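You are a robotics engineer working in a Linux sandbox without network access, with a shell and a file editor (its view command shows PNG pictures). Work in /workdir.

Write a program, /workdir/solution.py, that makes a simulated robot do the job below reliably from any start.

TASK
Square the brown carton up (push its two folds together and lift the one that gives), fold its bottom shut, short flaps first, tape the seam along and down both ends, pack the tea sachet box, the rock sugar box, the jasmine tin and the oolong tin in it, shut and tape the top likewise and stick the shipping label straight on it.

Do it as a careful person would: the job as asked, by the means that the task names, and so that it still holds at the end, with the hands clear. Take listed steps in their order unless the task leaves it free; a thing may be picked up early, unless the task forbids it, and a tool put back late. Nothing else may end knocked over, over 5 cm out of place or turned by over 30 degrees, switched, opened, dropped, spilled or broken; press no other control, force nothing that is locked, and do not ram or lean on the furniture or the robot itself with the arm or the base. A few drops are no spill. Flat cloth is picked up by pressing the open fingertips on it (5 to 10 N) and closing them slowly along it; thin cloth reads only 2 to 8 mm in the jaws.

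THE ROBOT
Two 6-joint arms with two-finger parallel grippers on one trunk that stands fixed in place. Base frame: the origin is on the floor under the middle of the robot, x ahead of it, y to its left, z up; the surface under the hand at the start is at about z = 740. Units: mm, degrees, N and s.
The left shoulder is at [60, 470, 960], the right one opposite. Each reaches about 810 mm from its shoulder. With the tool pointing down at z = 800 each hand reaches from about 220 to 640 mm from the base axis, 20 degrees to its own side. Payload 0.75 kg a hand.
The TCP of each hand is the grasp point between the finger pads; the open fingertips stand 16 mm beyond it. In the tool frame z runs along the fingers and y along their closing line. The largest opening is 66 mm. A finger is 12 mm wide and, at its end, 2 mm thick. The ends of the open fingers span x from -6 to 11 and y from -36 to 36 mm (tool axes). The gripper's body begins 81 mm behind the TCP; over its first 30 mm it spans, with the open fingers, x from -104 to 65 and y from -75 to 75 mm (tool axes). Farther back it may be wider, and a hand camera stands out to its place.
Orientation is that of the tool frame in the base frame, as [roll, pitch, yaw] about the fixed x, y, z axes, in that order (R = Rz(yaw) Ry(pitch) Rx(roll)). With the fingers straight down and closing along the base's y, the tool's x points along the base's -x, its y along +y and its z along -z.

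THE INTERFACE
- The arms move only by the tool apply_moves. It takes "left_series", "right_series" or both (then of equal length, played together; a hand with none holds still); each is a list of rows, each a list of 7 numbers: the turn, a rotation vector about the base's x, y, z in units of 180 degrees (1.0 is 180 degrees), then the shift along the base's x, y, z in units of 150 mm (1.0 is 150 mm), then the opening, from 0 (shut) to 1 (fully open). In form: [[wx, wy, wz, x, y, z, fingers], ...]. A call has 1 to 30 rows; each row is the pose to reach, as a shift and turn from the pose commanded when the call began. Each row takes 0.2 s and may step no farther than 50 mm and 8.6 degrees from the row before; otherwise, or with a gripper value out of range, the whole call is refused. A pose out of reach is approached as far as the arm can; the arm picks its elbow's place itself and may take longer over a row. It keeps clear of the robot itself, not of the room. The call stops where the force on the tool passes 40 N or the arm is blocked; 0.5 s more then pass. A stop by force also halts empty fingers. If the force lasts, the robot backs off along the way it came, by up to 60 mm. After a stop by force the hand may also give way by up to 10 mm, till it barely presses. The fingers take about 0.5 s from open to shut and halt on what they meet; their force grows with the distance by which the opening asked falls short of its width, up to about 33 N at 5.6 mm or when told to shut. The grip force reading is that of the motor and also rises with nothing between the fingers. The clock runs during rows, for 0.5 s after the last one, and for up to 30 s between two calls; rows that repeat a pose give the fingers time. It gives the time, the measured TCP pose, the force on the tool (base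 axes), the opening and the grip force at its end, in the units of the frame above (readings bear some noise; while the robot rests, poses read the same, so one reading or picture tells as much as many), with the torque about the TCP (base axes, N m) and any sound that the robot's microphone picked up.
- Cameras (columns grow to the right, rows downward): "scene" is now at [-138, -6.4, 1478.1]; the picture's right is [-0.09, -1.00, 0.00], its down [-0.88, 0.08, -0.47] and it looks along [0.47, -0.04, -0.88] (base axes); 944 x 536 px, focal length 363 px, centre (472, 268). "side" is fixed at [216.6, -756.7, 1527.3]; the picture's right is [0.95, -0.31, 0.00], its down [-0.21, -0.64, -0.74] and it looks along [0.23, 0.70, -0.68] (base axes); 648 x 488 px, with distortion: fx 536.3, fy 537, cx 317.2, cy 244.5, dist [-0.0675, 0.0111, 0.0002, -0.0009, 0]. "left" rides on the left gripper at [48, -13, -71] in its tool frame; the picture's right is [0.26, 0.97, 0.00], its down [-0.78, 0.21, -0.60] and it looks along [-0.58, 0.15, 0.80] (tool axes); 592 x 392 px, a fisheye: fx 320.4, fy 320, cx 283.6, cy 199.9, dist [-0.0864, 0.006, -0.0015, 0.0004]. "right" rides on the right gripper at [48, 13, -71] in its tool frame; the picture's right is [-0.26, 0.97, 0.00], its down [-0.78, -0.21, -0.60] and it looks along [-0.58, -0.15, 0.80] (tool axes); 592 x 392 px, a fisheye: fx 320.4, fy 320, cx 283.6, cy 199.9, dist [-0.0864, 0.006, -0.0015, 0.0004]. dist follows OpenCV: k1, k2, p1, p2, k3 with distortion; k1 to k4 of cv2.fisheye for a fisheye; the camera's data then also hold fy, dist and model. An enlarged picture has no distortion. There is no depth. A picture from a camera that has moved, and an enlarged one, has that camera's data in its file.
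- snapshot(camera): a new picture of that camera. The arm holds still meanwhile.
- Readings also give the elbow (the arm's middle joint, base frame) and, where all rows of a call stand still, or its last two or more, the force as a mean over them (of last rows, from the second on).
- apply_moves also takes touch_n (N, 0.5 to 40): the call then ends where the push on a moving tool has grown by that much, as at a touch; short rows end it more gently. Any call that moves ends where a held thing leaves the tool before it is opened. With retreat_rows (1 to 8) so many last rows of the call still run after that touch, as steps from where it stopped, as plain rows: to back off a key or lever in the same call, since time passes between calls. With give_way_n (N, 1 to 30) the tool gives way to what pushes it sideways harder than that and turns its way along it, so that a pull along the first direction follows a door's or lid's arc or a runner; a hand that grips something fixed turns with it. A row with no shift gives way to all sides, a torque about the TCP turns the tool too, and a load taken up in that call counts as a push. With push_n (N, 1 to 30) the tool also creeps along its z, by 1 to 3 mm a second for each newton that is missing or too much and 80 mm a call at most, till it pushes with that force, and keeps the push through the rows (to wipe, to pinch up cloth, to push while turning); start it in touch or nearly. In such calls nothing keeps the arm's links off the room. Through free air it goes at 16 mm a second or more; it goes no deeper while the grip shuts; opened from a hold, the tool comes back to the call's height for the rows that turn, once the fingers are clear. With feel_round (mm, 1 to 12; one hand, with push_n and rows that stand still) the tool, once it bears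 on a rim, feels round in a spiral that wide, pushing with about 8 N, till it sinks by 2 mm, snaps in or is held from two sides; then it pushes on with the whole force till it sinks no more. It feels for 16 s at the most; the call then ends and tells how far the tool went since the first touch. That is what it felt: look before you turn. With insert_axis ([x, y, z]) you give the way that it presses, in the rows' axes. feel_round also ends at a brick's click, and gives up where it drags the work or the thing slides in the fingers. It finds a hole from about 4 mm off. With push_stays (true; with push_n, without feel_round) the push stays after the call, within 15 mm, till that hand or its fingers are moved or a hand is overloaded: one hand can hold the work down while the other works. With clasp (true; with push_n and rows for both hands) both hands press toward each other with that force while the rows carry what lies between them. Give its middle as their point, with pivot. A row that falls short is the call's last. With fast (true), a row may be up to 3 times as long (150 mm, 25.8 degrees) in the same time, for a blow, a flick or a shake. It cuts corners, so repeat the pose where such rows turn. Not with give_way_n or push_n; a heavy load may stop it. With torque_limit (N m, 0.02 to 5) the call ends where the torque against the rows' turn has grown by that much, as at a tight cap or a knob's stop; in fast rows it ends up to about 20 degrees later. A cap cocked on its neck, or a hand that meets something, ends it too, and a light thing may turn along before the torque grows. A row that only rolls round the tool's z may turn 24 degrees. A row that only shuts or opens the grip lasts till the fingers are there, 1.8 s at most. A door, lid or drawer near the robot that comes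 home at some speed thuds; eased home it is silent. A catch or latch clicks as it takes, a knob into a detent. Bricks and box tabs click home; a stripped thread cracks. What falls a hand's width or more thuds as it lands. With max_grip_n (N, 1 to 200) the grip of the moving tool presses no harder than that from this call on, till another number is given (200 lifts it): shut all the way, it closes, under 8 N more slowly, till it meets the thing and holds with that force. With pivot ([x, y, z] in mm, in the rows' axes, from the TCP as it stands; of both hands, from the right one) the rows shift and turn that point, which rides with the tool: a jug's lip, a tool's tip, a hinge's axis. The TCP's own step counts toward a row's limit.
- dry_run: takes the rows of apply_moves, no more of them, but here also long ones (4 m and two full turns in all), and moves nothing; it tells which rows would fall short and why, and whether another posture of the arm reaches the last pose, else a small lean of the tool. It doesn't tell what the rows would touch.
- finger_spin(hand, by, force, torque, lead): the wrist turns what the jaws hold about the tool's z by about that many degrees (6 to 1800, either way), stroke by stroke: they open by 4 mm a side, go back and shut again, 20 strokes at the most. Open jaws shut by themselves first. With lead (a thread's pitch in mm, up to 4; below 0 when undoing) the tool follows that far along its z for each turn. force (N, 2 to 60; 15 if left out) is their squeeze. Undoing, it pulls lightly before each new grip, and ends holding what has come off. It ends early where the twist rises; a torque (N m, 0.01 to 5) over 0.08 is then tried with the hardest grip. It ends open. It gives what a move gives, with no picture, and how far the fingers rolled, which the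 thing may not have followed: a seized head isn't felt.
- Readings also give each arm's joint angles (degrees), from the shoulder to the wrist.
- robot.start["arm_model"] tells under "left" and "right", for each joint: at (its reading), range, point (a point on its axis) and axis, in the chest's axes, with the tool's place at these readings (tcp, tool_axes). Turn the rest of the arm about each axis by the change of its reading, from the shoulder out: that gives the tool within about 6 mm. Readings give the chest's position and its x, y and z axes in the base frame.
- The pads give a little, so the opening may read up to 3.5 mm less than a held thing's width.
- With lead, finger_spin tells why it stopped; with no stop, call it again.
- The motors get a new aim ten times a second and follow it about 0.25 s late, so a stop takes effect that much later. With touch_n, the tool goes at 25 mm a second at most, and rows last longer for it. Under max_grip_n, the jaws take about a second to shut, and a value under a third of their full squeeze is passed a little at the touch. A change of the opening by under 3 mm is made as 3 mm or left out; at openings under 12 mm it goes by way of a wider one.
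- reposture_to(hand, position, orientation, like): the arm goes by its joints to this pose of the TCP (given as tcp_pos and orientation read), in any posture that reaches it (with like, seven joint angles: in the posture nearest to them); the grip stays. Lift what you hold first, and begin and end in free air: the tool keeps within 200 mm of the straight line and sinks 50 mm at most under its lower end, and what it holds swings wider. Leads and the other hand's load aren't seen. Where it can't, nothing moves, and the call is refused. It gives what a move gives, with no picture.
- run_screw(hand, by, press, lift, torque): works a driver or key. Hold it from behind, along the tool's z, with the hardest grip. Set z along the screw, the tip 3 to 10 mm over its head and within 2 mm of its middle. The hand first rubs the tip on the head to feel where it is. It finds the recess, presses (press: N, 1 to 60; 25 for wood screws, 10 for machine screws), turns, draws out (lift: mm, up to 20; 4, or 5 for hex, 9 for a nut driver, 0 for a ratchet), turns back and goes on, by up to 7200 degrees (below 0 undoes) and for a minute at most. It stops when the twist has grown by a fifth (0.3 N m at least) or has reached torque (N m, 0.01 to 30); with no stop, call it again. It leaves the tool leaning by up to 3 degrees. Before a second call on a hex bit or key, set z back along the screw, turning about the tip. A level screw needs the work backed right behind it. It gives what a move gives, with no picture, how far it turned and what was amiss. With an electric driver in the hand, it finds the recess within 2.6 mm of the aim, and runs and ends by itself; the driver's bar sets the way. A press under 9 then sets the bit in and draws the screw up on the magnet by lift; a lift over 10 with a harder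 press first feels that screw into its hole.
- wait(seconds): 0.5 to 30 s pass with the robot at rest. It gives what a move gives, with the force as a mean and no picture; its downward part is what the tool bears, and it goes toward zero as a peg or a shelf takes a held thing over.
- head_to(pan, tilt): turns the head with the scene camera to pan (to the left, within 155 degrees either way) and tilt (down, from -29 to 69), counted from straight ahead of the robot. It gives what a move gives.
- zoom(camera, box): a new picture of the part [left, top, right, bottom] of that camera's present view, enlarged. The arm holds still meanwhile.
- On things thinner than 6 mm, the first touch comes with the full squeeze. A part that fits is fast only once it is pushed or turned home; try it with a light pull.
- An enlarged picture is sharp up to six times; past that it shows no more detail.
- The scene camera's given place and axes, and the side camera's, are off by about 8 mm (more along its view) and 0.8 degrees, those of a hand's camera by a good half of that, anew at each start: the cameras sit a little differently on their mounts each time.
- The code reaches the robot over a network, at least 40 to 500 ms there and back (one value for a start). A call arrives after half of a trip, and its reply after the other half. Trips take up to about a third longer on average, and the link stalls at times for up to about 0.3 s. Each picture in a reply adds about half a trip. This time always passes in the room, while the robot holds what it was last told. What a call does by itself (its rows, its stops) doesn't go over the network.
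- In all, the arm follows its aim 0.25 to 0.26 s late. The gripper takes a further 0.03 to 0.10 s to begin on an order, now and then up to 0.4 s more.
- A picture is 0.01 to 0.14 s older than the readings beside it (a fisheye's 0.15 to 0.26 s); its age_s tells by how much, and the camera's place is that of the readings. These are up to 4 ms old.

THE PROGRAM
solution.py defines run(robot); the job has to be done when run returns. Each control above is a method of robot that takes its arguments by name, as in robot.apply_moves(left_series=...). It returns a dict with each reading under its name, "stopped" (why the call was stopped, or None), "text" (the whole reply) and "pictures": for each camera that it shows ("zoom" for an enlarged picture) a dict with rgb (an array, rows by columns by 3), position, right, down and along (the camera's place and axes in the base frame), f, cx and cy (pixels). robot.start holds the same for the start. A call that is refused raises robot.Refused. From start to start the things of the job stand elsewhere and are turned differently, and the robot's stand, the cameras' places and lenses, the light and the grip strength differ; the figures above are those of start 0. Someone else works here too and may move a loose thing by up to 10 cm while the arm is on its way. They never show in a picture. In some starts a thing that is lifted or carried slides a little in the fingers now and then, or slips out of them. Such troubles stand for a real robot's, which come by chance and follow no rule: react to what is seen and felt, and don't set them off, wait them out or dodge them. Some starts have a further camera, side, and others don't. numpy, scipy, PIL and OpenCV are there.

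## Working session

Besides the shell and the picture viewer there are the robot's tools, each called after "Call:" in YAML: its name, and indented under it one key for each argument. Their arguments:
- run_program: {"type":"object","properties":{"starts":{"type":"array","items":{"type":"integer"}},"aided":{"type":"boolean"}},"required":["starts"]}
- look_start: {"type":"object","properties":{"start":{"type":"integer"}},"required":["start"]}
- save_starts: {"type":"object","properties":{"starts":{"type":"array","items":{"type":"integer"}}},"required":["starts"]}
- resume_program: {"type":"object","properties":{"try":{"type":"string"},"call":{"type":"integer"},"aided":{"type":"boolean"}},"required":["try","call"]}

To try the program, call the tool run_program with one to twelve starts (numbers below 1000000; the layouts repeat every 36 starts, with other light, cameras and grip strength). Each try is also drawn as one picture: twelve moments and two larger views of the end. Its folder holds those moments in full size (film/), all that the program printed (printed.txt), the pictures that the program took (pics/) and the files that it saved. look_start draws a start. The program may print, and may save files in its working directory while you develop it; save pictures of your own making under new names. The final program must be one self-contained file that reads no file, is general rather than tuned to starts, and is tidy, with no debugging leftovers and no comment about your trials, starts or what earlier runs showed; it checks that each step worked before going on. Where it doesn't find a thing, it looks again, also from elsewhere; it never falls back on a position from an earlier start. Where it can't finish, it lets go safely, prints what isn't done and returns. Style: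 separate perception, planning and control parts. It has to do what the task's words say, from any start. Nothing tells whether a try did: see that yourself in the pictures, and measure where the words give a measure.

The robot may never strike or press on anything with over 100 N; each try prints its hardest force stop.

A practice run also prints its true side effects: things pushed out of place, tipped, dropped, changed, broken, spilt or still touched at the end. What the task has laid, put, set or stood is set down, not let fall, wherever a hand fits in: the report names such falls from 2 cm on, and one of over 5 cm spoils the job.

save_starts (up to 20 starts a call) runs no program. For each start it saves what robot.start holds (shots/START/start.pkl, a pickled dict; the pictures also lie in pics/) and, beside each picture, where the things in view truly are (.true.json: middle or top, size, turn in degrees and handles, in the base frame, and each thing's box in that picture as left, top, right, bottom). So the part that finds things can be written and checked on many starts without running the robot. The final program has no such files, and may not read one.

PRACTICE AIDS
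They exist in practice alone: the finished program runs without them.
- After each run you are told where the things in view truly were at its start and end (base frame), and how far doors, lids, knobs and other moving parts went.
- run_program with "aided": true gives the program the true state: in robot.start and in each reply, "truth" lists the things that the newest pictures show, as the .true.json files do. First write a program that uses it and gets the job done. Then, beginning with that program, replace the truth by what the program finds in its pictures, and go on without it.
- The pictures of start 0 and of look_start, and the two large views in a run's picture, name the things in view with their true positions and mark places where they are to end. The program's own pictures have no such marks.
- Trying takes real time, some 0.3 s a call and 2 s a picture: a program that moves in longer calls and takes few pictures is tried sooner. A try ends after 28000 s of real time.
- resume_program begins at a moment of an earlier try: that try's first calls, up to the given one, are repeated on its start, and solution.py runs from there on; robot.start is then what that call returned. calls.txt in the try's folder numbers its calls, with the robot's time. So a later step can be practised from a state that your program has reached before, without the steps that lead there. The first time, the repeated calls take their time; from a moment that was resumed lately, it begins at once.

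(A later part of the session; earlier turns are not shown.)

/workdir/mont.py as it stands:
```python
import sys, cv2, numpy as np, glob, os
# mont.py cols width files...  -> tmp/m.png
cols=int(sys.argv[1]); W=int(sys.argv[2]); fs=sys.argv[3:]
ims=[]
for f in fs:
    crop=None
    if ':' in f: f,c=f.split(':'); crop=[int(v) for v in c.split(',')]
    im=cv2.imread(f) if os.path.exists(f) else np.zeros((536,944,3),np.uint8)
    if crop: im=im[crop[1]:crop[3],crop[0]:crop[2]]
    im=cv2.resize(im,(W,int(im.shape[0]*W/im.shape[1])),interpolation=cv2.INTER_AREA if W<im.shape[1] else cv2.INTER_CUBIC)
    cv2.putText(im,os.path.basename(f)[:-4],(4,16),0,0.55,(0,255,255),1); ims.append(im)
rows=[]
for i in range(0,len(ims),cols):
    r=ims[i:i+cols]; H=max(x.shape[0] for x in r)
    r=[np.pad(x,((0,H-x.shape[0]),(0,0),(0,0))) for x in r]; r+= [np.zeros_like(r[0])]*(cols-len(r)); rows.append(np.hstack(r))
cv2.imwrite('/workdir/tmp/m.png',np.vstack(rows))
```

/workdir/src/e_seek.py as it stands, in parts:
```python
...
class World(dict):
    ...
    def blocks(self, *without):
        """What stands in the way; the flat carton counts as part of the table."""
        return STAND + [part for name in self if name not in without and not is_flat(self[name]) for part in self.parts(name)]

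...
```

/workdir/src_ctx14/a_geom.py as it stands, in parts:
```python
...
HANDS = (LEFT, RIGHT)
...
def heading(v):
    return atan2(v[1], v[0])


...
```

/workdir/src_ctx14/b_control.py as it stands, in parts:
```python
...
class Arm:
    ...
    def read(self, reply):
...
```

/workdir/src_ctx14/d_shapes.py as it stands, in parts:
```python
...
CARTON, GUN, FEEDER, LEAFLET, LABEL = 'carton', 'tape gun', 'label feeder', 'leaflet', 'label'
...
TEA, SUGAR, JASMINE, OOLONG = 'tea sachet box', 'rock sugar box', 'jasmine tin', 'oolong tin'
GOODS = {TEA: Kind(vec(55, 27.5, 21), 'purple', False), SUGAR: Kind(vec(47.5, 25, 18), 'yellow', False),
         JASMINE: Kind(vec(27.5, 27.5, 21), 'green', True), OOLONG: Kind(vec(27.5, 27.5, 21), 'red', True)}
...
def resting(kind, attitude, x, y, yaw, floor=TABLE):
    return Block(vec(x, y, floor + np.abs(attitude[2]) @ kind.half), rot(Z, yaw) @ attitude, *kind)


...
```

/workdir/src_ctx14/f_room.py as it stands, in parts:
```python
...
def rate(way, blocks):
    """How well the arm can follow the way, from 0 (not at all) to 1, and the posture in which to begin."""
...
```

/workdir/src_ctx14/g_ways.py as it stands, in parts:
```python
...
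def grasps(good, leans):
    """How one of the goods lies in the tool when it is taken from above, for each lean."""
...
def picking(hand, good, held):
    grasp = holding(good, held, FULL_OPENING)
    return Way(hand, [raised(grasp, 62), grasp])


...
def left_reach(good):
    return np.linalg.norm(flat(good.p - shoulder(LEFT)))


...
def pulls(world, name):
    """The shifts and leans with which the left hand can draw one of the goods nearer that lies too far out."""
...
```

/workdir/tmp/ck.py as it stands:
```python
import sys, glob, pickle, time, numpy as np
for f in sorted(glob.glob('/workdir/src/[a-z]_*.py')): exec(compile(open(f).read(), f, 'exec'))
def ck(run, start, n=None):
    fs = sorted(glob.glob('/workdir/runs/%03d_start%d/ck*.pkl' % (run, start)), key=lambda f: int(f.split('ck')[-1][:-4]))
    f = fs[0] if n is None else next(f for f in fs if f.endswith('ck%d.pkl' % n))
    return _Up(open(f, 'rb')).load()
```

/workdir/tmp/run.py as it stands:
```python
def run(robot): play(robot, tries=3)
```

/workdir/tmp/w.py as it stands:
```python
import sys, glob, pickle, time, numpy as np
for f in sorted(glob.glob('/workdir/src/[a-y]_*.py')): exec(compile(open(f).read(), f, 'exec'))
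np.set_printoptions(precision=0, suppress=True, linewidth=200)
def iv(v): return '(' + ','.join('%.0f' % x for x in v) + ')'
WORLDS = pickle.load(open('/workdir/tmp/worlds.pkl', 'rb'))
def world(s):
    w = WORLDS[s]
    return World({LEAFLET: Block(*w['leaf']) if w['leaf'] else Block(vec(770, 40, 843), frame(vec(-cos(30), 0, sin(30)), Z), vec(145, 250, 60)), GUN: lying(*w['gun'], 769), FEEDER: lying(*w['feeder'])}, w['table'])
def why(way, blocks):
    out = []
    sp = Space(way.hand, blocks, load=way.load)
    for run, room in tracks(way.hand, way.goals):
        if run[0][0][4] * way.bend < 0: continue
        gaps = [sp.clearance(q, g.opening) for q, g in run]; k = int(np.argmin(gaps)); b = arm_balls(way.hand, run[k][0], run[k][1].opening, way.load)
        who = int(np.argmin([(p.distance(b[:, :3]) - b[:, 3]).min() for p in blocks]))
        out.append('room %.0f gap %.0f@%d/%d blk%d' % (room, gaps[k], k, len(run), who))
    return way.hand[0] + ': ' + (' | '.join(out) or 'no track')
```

```bash
cd /workdir && cat runs/099_start34/log.txt | cut -c1-180; cut -c1-130 runs/099_start34/moves.txt | grep -v "calibrate\|travel" | tail -22; sed -n '/== 4/,$p' runs/099_start1/log.txt | cut -c1-220; grep -E "take_gun|back_off" runs/099_start1/moves.txt | cut -c1-140
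```

```text
  [82] see carton (441,-94,25,1) 0.83/4350 n3 err(-4,2) y0.1 
  [82] see tea sache (605,111,761) 0.29/210 n3 err(-7,3,0) y1 t0
  [82] see rock suga (552,262,758) 0.19/140 n3 err(-10,3,0) y-1 t0
  [82] see jasmine t (371,165,761) 0.84/430 n3 err(-8,1,0) y0 t0
  [82] see oolong ti (485,106,761) 0.77/395 n3 err(-7,1,0) y0 t0
== 0 look the table over done, ck 82, t 0 cpu 34
  [113] TROUBLE there is no room for the arms @ persist:2126 clear_table:2228 stow:2191 approach:2065
  [113]  | l p(603,110,823) miss(1,1,1) r0 F(-6,2,1) w64.4 | r p(296,-470,1058) miss(3,-0,-0) r1 F(-1,0,-0) w66.0
  [413] TROUBLE the goods are still in the way @ persist:2126 clear_table:2233
  [413]  | l p(604,26,853) miss(-1,1,-4) r0 F(0,0,-1) w20.2 | r p(297,-469,1059) miss(2,-1,-1) r0 F(0,-0,-0) w66.0
  [713] TROUBLE the goods are still in the way @ persist:2126 clear_table:2233
  [713]  | l p(611,37,839) miss(2,-1,2) r1 F(1,-0,-2) w20.2 | r p(297,-471,1058) miss(2,1,-0) r1 F(1,-1,0) w66.0
GAVE UP clear the goods out of the way the goods are still in the way
  [681] begin<approach | l p(648,24,836) miss(1,1,0) r0 F(-7,5,1) w20.2
  [685] drag<pull | l p(651,28,800) miss(-2,-3,-0) r0 F(-1,1,2) w20.2
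  [686] drag<pull | l p(647,24,795) miss(2,2,2) r0 F(0,0,1) w20.2
  [687] drag<pull | l p(647,24,791) miss(2,1,3) r0 F(-4,4,2) w20.2
  [688] drag<pull | l p(648,23,791) miss(0,2,-0) r0 F(-7,5,1) w20.2
  [689] drag<pull | l p(649,22,791) miss(-0,3,-3) r1 F(-5,4,3) w20.2
  [690] drag<pull | l p(645,23,791) miss(3,2,1) r0 F(5,-4,5) w20.2
  [691] drag<pull | l p(611,35,790) miss(2,1,1) r1 F(5,-2,7) w20.2
  [692] drag<pull | l p(610,34,841) miss(3,2,0) r0 F(1,-0,-1) w20.2
  [702] begin<approach | l p(649,24,836) miss(0,1,0) r1 F(1,-0,1) w20.2
  [706] drag<pull | l p(650,25,800) miss(-1,1,-0) r0 F(-3,2,3) w20.2
  [707] drag<pull | l p(648,28,793) miss(0,-2,3) r0 F(3,-2,0) w20.2
  [708] drag<pull | l p(648,28,791) miss(1,-2,3) r0 F(-3,0,2) w20.2
  [709] drag<pull | l p(648,27,791) miss(1,-2,-0) r0 F(-6,4,3) w20.2
  [710] drag<pull | l p(650,26,791) miss(-1,-1,-3) r0 F(-5,3,2) w20.2
  [711] drag<pull | l p(647,27,791) miss(1,-2,1) r1 F(2,-1,7) w20.2
  [712] drag<pull | l p(612,38,790) miss(1,-2,1) r1 F(5,-3,6) w20.2
  [713] drag<pull | l p(611,37,839) miss(2,-1,2) r1 F(1,-0,-2) w20.2
  [715] back_off<withdraw | r p(297,-471,1058) miss(-0,0,-0) r0 F(2,-0,2) w66.0
  [716] back_off<withdraw | r p(291,-470,1149) miss(-0,-0,-1) r0 F(-2,1,-4) w66.0
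  [717] back_off<withdraw | l p(612,36,844) miss(-0,1,-2) r0 F(4,-2,-2) w34.2
  [718] back_off<withdraw | l p(560,78,903) miss(-3,1,-2) r1 F(4,-2,-1) w34.2
== 4 fold its bottom shut done, ck 336, t 0 cpu 10
  [338] see carton (348,-12,142,88,89,50,49,-4,917) 0.84/2565 n1 err(-4,2) y-0.2 FBF:51
   !! [357] STOP stopped in row 10 (right hand): the held thing left the tool; the commanded pose is now the measured one
  [357] TROUBLE stopped in row 10 (right hand): the held thing left the tool; the commanded pose is now the measured @ persist:2126 tape:2605 take_gun:2555
  [357]  | l p(296,471,1057) miss(0,0,0) r0 F(0,-0,0) w6.8 | r p(611,-595,1060) miss(0,0,0) r0 F(0,0,-2) w0.0
  [369] see carton (348,-12,142,88,89,50,49,-4,917) 0.84/2570 n1 err(-5,2) y-0.2 FBF:51
  [379] TROUBLE there is no room for the arms @ persist:2126 tape:2605 take_gun:2546 approach:2065
  [379]  | l p(298,468,1058) miss(1,2,-0) r0 F(0,0,1) w20.7 | r p(519,-575,857) miss(0,1,0) r0 F(-4,1,-1) w50.0
  [391] see carton (348,-12,142,88,89,50,49,-4,917) 0.84/2575 n1 err(-4,1) y-0.2 FBF:51
  [392] TROUBLE there is no room for the arms @ persist:2126 tape:2605 take_gun:2546 approach:2065
  [392]  | l p(300,472,1055) miss(-1,-2,2) r0 F(1,0,0) w34.7 | r p(300,-470,1058) miss(-2,-0,-0) r0 F(3,0,2) w63.9
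GAVE UP tape the bottom there is no room for the arms
  [349] take_gun<tape | r p(521,-572,800) miss(-1,-1,-2) r0 F(1,-0,1) w50.0
  [350] take_gun<tape | r p(520,-574,796) miss(-1,-0,1) r0 F(-4,1,1) w50.0
  [351] take_gun<tape | r p(518,-575,797) miss(1,1,1) r0 F(4,-1,-1) w50.0
  [352] take_gun<tape | r p(518,-557,750) miss(-0,-3,-1) r0 F(-1,-0,2) w50.0
  [353] take_gun<tape | r p(518,-561,750) miss(0,1,-1) r0 F(-5,1,1) w50.0
  [354] take_gun<tape | r p(517,-560,747) miss(1,0,2) r0 F(5,-1,-3) w50.0
  [355] take_gun<tape | r p(516,-559,749) miss(2,-1,1) r1 F(3,-1,-1) w21.8
  [359] back_off<withdraw | r p(611,-596,1075) miss(-0,0,-15) r2 F(0,0,-2) w13.9
  [360] back_off<withdraw | r p(553,-664,1076) miss(0,-1,-16) r1 F(-3,3,1) w13.9
  [361] back_off<withdraw | l p(294,474,1060) miss(2,-2,-3) r1 F(1,-0,-2) w20.7
  [362] back_off<withdraw | l p(289,473,1154) miss(2,-2,-7) r1 F(-3,0,-3) w20.7
  [381] back_off<withdraw | r p(520,-576,857) miss(-1,1,0) r0 F(-4,3,-0) w63.9
  [382] back_off<withdraw | r p(522,-599,941) miss(-0,-0,3) r0 F(0,-0,-2) w63.9
  [383] back_off<withdraw | l p(298,468,1057) miss(-1,0,0) r0 F(3,-0,2) w34.7
  [384] back_off<withdraw | l p(292,468,1148) miss(1,1,-1) r0 F(-2,0,-3) w34.7
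  [394] back_off<withdraw | r p(299,-470,1058) miss(1,-0,-0) r0 F(3,-0,0) w63.9
  [395] back_off<withdraw | r p(294,-468,1148) miss(2,-1,-0) r0 F(-3,0,-2) w63.9
  [396] back_off<withdraw | l p(299,472,1056) miss(0,0,-0) r0 F(4,-1,2) w49.0
  [397] back_off<withdraw | l p(293,471,1145) miss(2,1,-0) r0 F(-1,0,-3) w49.0
```

```bash
cd /workdir && ls runs/099_start1/*.png runs/099_start34/*.png; python3 mont.py 2 640 $(ls runs/099_start34/trouble*.png | head -2) $(ls runs/099_start1/trouble*.png | head -2)
```

```text
runs/099_start1/film.png
runs/099_start1/trouble357.png
runs/099_start1/trouble379.png
runs/099_start1/trouble392.png
runs/099_start34/film.png
runs/099_start34/trouble113.png
runs/099_start34/trouble413.png
runs/099_start34/trouble713.png
```

View /workdir/tmp/m.png

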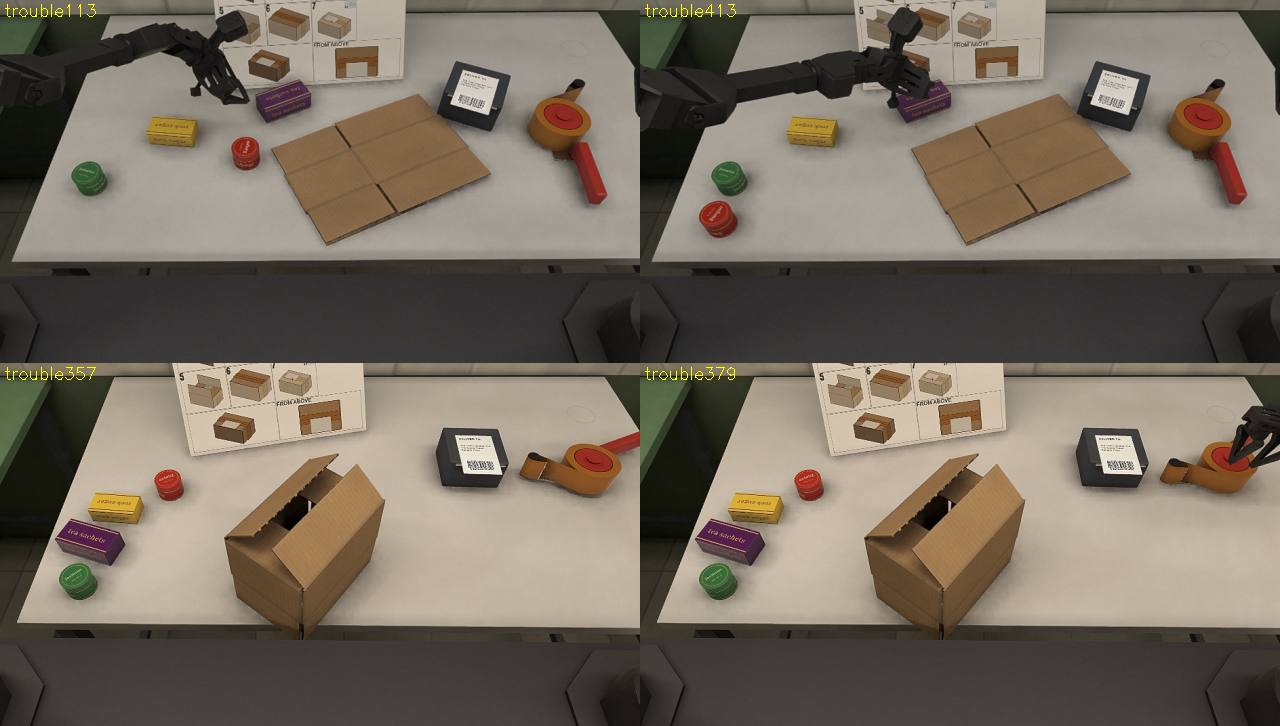

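```bash
cd /workdir && grep -c "drag<pull" runs/09[89]_start*/moves.txt | grep -v ":0"; cat mock.py | head -90; grep -n "HEEL\b.*=\|TOE\b.*=" src/a_geom.py
```

```text
runs/098_start15/moves.txt:10
runs/098_start21/moves.txt:10
runs/098_start4/moves.txt:9
runs/099_start21/moves.txt:9
runs/099_start34/moves.txt:213
runs/099_start4/moves.txt:9
"""kinematic dry run of the job with perfect perception: python3 mock.py starts(comma/all) [-v]"""
import sys, glob, pickle, time, traceback, numpy as np
for f in sorted(glob.glob('/workdir/src/[a-y]_*.py')): exec(compile(open(f).read(), f, 'exec'))
np.set_printoptions(precision=0, suppress=True, linewidth=200)
V = '-v' in sys.argv; LAST = next((int(a[2:]) for a in sys.argv if a.startswith('-l')), 99)
EDGE = next((int(a[2:]) for a in sys.argv if a.startswith('-e')), 0)
def iv(v): return '(' + ','.join('%.0f' % x for x in v) + ')'
WORLDS = pickle.load(open('/workdir/tmp/worlds.pkl', 'rb'))
class Refused(Exception): pass
class Robot:
    Refused = Refused
    def __init__(s): s.start = pickle.load(open('/workdir/shots/0/start.pkl', 'rb')); s.rows = s.calls = 0
    def __getattr__(s, name):
        def f(**kw):
            s.calls += 1; n = max([len(v) for k, v in kw.items() if k.endswith('_series')] or [0]); assert n <= 30; s.rows += n
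            return {'stopped': None, 'text': 'heard: rip, snap'}
        return f
mv = Motion.move; JOB = None
def move(self, ways, step=28, turn=5.5, free=True, **k):
    plans = {h: self[h].plan(g) for h, g in self.cut(ways, step, turn).items()}
    for i in range(0, len(next(iter(plans.values()))), 3):
        B = {h: arm_balls(h, plans[h][i][1] if h in plans else self[h].q, plans[h][i][0].opening if h in plans else self[h].opening, JOB.loads.get(h, NO_BALLS)) for h in HANDS}
        gaps = {'arms': (np.linalg.norm(B[LEFT][:, None, :3] - B[RIGHT][:, :3], axis=2) - B[LEFT][:, 3:] - B[RIGHT][:, 3]).min()}
        A = np.vstack([B[h] for h in plans])
        for n, parts in (('stand', STAND), ('leaf', JOB.world.parts(LEAFLET)), ('feeder', JOB.world.parts(FEEDER))): gaps[n] = min((p.distance(A[:, :3]) - A[:, 3]).min() for p in parts)
        for n, g in gaps.items():
            if g < 0 and g < JOB.tight.get((JOB.now, n), 0) and (JOB.now, n) != ('label', 'feeder'): JOB.tight[JOB.now, n] = g
    mv(self, ways, step, turn, False, **k)
    for h in ways:
        A = self[h]; A.p, A.R, A.q = A.goal.p, A.goal.R, A.plan_q; A.opening = A.goal.opening or 22
Motion.move = move
Motion.feel = lambda *a, **k: True
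tape_shown = lambda *a: JOB.now == 'tape'
LAID = [0]
find_label = lambda p, g, loose: (LAID.__setitem__(0, 1) or g) if loose > 1 else g if LAID[0] else None
Sight.shot = Sight.picture = lambda *a: None
class Mock(Job):
    def survey(s):
        w = WORLDS[s.s]; s.park()
        s.world = World({LEAFLET: Block(*w['leaf']) if w['leaf'] else Block(vec(770, 40, 843), frame(vec(-cos(30), 0, sin(30)), Z), vec(145, 250, 60)), GUN: lying(*w['gun'], 769), FEEDER: lying(*w['feeder']), CARTON: Tube(*w['tube'], FLAT),
                         **{n: resting(GOODS[n], np.eye(3), *v) for n, v in w['goods'].items()}}, w['table'] + np.float32([EDGE, 0]))
    def note(s, *a, **k): return True
    def close_pictures(s, *a): return [None]
    def wide_pictures(s): return []
    def inspect(s, *g, **k):
        if V and g: print('      carton', iv(g[0]))
        return Job.inspect(s, *g[:1], **k)
    def check_width(s, *a, **k): pass
    def check_contents(s): pass
    def span(s, tube): return 362
    def close_on_folds(s, tube, height): s.motion.together(beside_folds(tube, 10, 15)); s.motion.together(beside_folds(tube, 0, 3)); return tube.folds()
    def best_place(s, carton, spots, wishes):
        place, wish = Job.best_place(s, carton, spots, wishes); r = rate_all(wish(place), s.world.blocks(CARTON, *s.packed))
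        s.notes += ' %s%s%s%s' % (s.now[:6], iv(place[:3]), list(wishes).index(wish) or '', '' if r > .8 else '!%.1f' % r); return place, wish
    def start_tape(s, box, slant): s.notes += ' S%d' % slant; return Job.start_tape(s, box, slant)
    def lead_box(s, p): s.notes += ' lead'; return Job.lead_box(s, p)
    def slide_box(s, p): s.notes += ' slide'; return Job.slide_box(s, p)
    def gauge_gun(s): return s.held[RIGHT][1]
    def __getattr__(s, n): raise AttributeError(n)
    def put_down(s, hand, goal):
        n = s.held[hand][0]; Job.put_down(s, hand, goal)
        if V: print('      put', hand, n, iv(s.world[n].p))
for n in dir(Job):
    if n.startswith('verify_'): setattr(Mock, n, lambda *a, **k: None)
for s in range(36) if sys.argv[1] == 'all' else range(sys.argv[1] == 'odd', 36, 2) if sys.argv[1] in ('odd', 'even') else map(int, sys.argv[1].split(',')):
    r = Robot(); JOB = job = Mock(r); job.s = s; job.tight = {}; job.notes = ''; job.world[FEEDER] = lying(900, 0, 0); t0 = time.time(); res = 'ok'; LAID[0] = 0
    for name, step in job.steps()[:LAST + 1]:
        job.now = step.__name__; t1 = time.time()
        try: step()
        except Trouble as e:
            tb = [f for f in traceback.extract_tb(e.__traceback__) if 'i_job' in f.filename]
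            res = 'FAIL %s: %s @ %s' % (job.now, e, ' '.join('%s:%d' % (f.name, f.lineno) for f in tb)); break
        if V: print('  ', job.now, 'rows', r.rows, 'cpu %.1f' % (time.time() - t1))
    print(s, res, 'calls', r.calls, 'rows', r.rows, 'cpu %.0f' % (time.time() - t0), ' '.join('%s/%s:%.0f' % (*k, g) for k, g in job.tight.items()), job.notes, flush=True)
37:TOE = np.array([-6, 0, 16.0])    # the fingertips' corner on their straight side
38:HEEL = np.array([6, 0, 16.0])    # and on their tapered side
```

```bash
cd /workdir && for s in 21 4; do grep "drag<pull" runs/099_start$s/moves.txt | cut -c1-100; done; cat > tmp/t34.py <<'E'
exec(open('tmp/ck.py').read())
exec(open('tmp/w.py').read().split('def world')[1].split('\n', 3)[3])
J, _, truth, T = ck(99, 34); W = J.world
W[JASMINE] = resting(GOODS[JASMINE], np.eye(3), 420, 400, 0); W[OOLONG] = resting(GOODS[OOLONG], np.eye(3), 330, 400, 0)
print(W[TEA].p, heading(W[TEA].R[:, 0]), W[LEAFLET].p)
for x, y in ((635, 31), (660, 100), (690, 180), (600, -20), (700, 260)):
  for yaw in range(0, 180, 30):
    W[TEA] = good = resting(GOODS[TEA], np.eye(3), x, y, yaw); blocks = W.blocks(TEA); out = ''
    for hand in HANDS:
        ok = [lean for lean in (6, -6, 16, -16, 26, -26, 36, -36, 46, -46, 56, -56, 64, -64) if any(rate(picking(hand, good, held), blocks)[0] > 0.5 for held in grasps(good, [lean]))]
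        out += ' %s%s' % (hand[0], ok)
    print(x, y, yaw, int(left_reach(good)), out, any(pulls(W, TEA)))
E
OMP_NUM_THREADS=1 python3 tmp/t34.py
```

```text
  [138] drag<pull | l p(688,241,792) miss(-1,-1,0) r1 F(2,-0,1) w20.4
  [139] drag<pull | l p(687,239,789) miss(0,2,1) r0 F(2,-1,1) w20.4
  [140] drag<pull | l p(687,239,786) miss(0,2,0) r0 F(2,-1,2) w20.4
  [141] drag<pull | l p(687,239,784) miss(0,1,-0) r0 F(2,-0,1) w20.4
  [142] drag<pull | l p(687,239,781) miss(0,1,-1) r0 F(2,0,2) w20.4
  [143] drag<pull | l p(688,239,780) miss(-0,2,-3) r0 F(1,1,4) w20.4
  [144] drag<pull | l p(686,239,780) miss(1,1,0) r0 F(7,-3,5) w20.4
  [145] drag<pull | l p(602,186,779) miss(-2,-5,1) r0 F(8,-1,6) w20.4
  [146] drag<pull | l p(598,178,831) miss(2,3,-1) r1 F(-1,0,-2) w20.4
  [139] drag<pull | l p(643,138,804) miss(-1,1,-5) r0 F(2,-1,1) w20.5
  [140] drag<pull | l p(642,139,795) miss(-1,-0,0) r0 F(2,-1,1) w20.5
  [141] drag<pull | l p(642,139,792) miss(-0,-1,-0) r0 F(2,-1,1) w20.5
  [142] drag<pull | l p(641,140,789) miss(0,-1,1) r0 F(-0,1,2) w20.5
  [143] drag<pull | l p(642,139,788) miss(-0,-0,-2) r0 F(-5,2,5) w20.5
  [144] drag<pull | l p(643,139,788) miss(-1,-0,-5) r1 F(-4,3,7) w20.5
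  [145] drag<pull | l p(640,140,788) miss(1,-1,0) r1 F(2,-2,4) w20.5
  [146] drag<pull | l p(540,159,788) miss(-2,-2,0) r0 F(7,-4,5) w20.5
  [147] drag<pull | l p(536,158,839) miss(1,-1,-1) r0 F(1,-1,-2) w20.5
[604.6 110.9 760.6] 114.68197541975616 [830.6  -8.4 843.2]
635 31 0 723  l[] r[] True
635 31 30 723  l[] r[] True
635 31 60 723  l[] r[] True
635 31 90 723  l[] r[] True
635 31 120 723  l[] r[] True
635 31 150 723  l[56, -56, 64, -64] r[] True
660 100 0 704  l[] r[] True
660 100 30 704  l[] r[] True
660 100 60 704  l[] r[] True
660 100 90 704  l[] r[] True
660 100 120 704  l[] r[] True
660 100 150 704  l[36, 46, 64] r[] True
690 180 0 693  l[46, -46, 56, 64] r[] False
690 180 30 693  l[] r[] False
690 180 60 693  l[] r[] False
690 180 90 693  l[] r[] False
690 180 120 693  l[] r[] False
690 180 150 693  l[] r[] False
600 -20 0 729  l[] r[] True
600 -20 30 729  l[] r[36, -36, 46, -46, 56, -56, 64, -64] True
600 -20 60 729  l[] r[46, -46, 56, -56, 64, -64] True
600 -20 90 729  l[] r[] True
600 -20 120 729  l[] r[] True
600 -20 150 729  l[] r[] True
700 260 0 673  l[] r[] True
700 260 30 673  l[] r[] True
700 260 60 673  l[] r[] False
700 260 90 673  l[] r[] False
700 260 120 673  l[46, -46] r[] False
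700 260 150 673  l[26, -26, 36, -36, 46] r[] False
```

```bash
cd /workdir && grep -h -A2 "left the tool" runs/09[89]_start*/log.txt | grep -v "^--" | cut -c1-230 | grep -v STOP | head -30; grep -l "left the tool" runs/0[6-9]*/log.txt; grep -h "TROUBLE.*left the" runs/099_start{31,18}/log.txt | cut -c120-; sed -n 36,75p src/a_geom.py
```

```text
  [96] TROUBLE stopped in row 5 (left hand): the held thing left the tool; the commanded pose is now the measured o @ persist:2044 clear_table:2140 stow:2105 pick_up:2091
  [96]  | l p(377,346,824) miss(0,0,0) r0 F(-0,1,-3) w45.4 | r p(298,-471,1062) miss(0,0,0) r0 F(0,-0,0) w66.1
== 1 clear the goods out of the way done, ck 171, t 0 cpu 17
  [357] TROUBLE stopped in row 10 (right hand): the held thing left the tool; the commanded pose is now the measured @ persist:2126 tape:2605 take_gun:2555
  [357]  | l p(296,471,1057) miss(0,0,0) r0 F(0,-0,0) w6.8 | r p(611,-595,1060) miss(0,0,0) r0 F(0,0,-2) w0.0
  [369] see carton (348,-12,142,88,89,50,49,-4,917) 0.84/2570 n1 err(-5,2) y-0.2 FBF:51
  [661] TROUBLE stopped in row 5 (left hand): the held thing left the tool; the commanded pose is now the measured o @ persist:2126 pack:2486 put_in:2505 pick_up:2179
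  [661]  | l p(502,476,817) miss(0,0,0) r0 F(0,-1,-3) w29.5 | r p(312,-103,872) miss(0,0,0) r0 F(-0,-0,3) w2.5
  [671] see carton (341,24,132,-3,2,-53,-45,2,844) 0.75/2385 n1 err(1,1) y0.4 FTF:-45 LTF:-0
  [696] TROUBLE stopped in row 5 (left hand): the held thing left the tool; the commanded pose is now the measured o @ persist:2126 pack:2486 put_in:2505 pick_up:2179
  [696]  | l p(500,477,818) miss(0,0,0) r0 F(2,-0,1) w29.2 | r p(312,-102,874) miss(0,0,0) r0 F(0,-1,3) w2.5
  [706] see carton (342,25,132,-3,2,-53,-44,2,844) 0.75/2400 n1 err(2,0) y-0.3 FTF:-45 LTF:-0
  [641] TROUBLE stopped in row 5 (left hand): the held thing left the tool; the commanded pose is now the measured o @ persist:2126 pack:2486 put_in:2505 pick_up:2179
  [641]  | l p(321,388,822) miss(0,0,0) r0 F(0,0,-4) w43.2 | r p(316,-95,872) miss(0,0,0) r0 F(0,-0,1) w2.3
  [651] see carton (343,32,131,-2,3,-59,-41,0,844) 0.80/2415 n1 err(3,1) y-0.2 FTF:-42 LTF:0
runs/069_start31/log.txt
runs/073_start31/log.txt
runs/098_start31/log.txt
runs/099_start1/log.txt
runs/099_start18/log.txt
runs/099_start31/log.txt
persist:2126 pack:2486 put_in:2505 pick_up:2179
persist:2126 pack:2486 put_in:2505 pick_up:2179
persist:2126 pack:2486 put_in:2505 pick_up:2179
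TIP = np.array([0, 0, 16.0])
TOE = np.array([-6, 0, 16.0])    # the fingertips' corner on their straight side
HEEL = np.array([6, 0, 16.0])    # and on their tapered side


class Trouble(Exception):
    """A step cannot be done."""


def vec(*values):
    return np.array(values, float)


def unit(v):
    return v / math.sqrt(v @ v)


def flat(v):
    return vec(v[0], v[1], 0)


def at_height(p, z):
    return vec(p[0], p[1], z)


def cos(angle):
    return np.cos(np.radians(angle))


def sin(angle):
    return np.sin(np.radians(angle))


def tan(angle):
    return np.tan(np.radians(angle))


def atan2(y, x):
    return np.degrees(np.arctan2(y, x))
```

```bash
cd /workdir; ls; wc -l src/*; cat go.sh bld.sh
```

```text
__pycache__
bld.sh
dev.py
exp
go.sh
last.sh
lg.sh
mk.sh
mk2.sh
mock.py
mont.py
pics
runs
shots
solution.py
src
src_ctx13
src_ctx14
src_old
start0
tmp
   202 src/a_geom.py
   274 src/b_control.py
   155 src/c_camera.py
   132 src/d_shapes.py
   154 src/e_fit.py
   266 src/e_seek.py
   154 src/f_room.py
   589 src/g_ways.py
   161 src/h_crew.py
   680 src/i_job.py
   174 src/z_dev.py
  2941 total
#!/bin/bash
# usage: go.sh "args of play"  -> dev solution.py
echo "def run(robot): play(robot, $1)" > tmp/run.py; ./bld.sh tmp/run.py
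#!/bin/bash
# usage: bld.sh [exp/file.py] -> solution.py from src/[a-y]_*.py (+ dev harness + experiment)
if [ -n "$1" ]; then cat src/[a-y]_*.py src/z_dev.py "$@" > solution.py; else cat src/[a-y]_*.py > solution.py; fi; python3 -m py_compile solution.py
```

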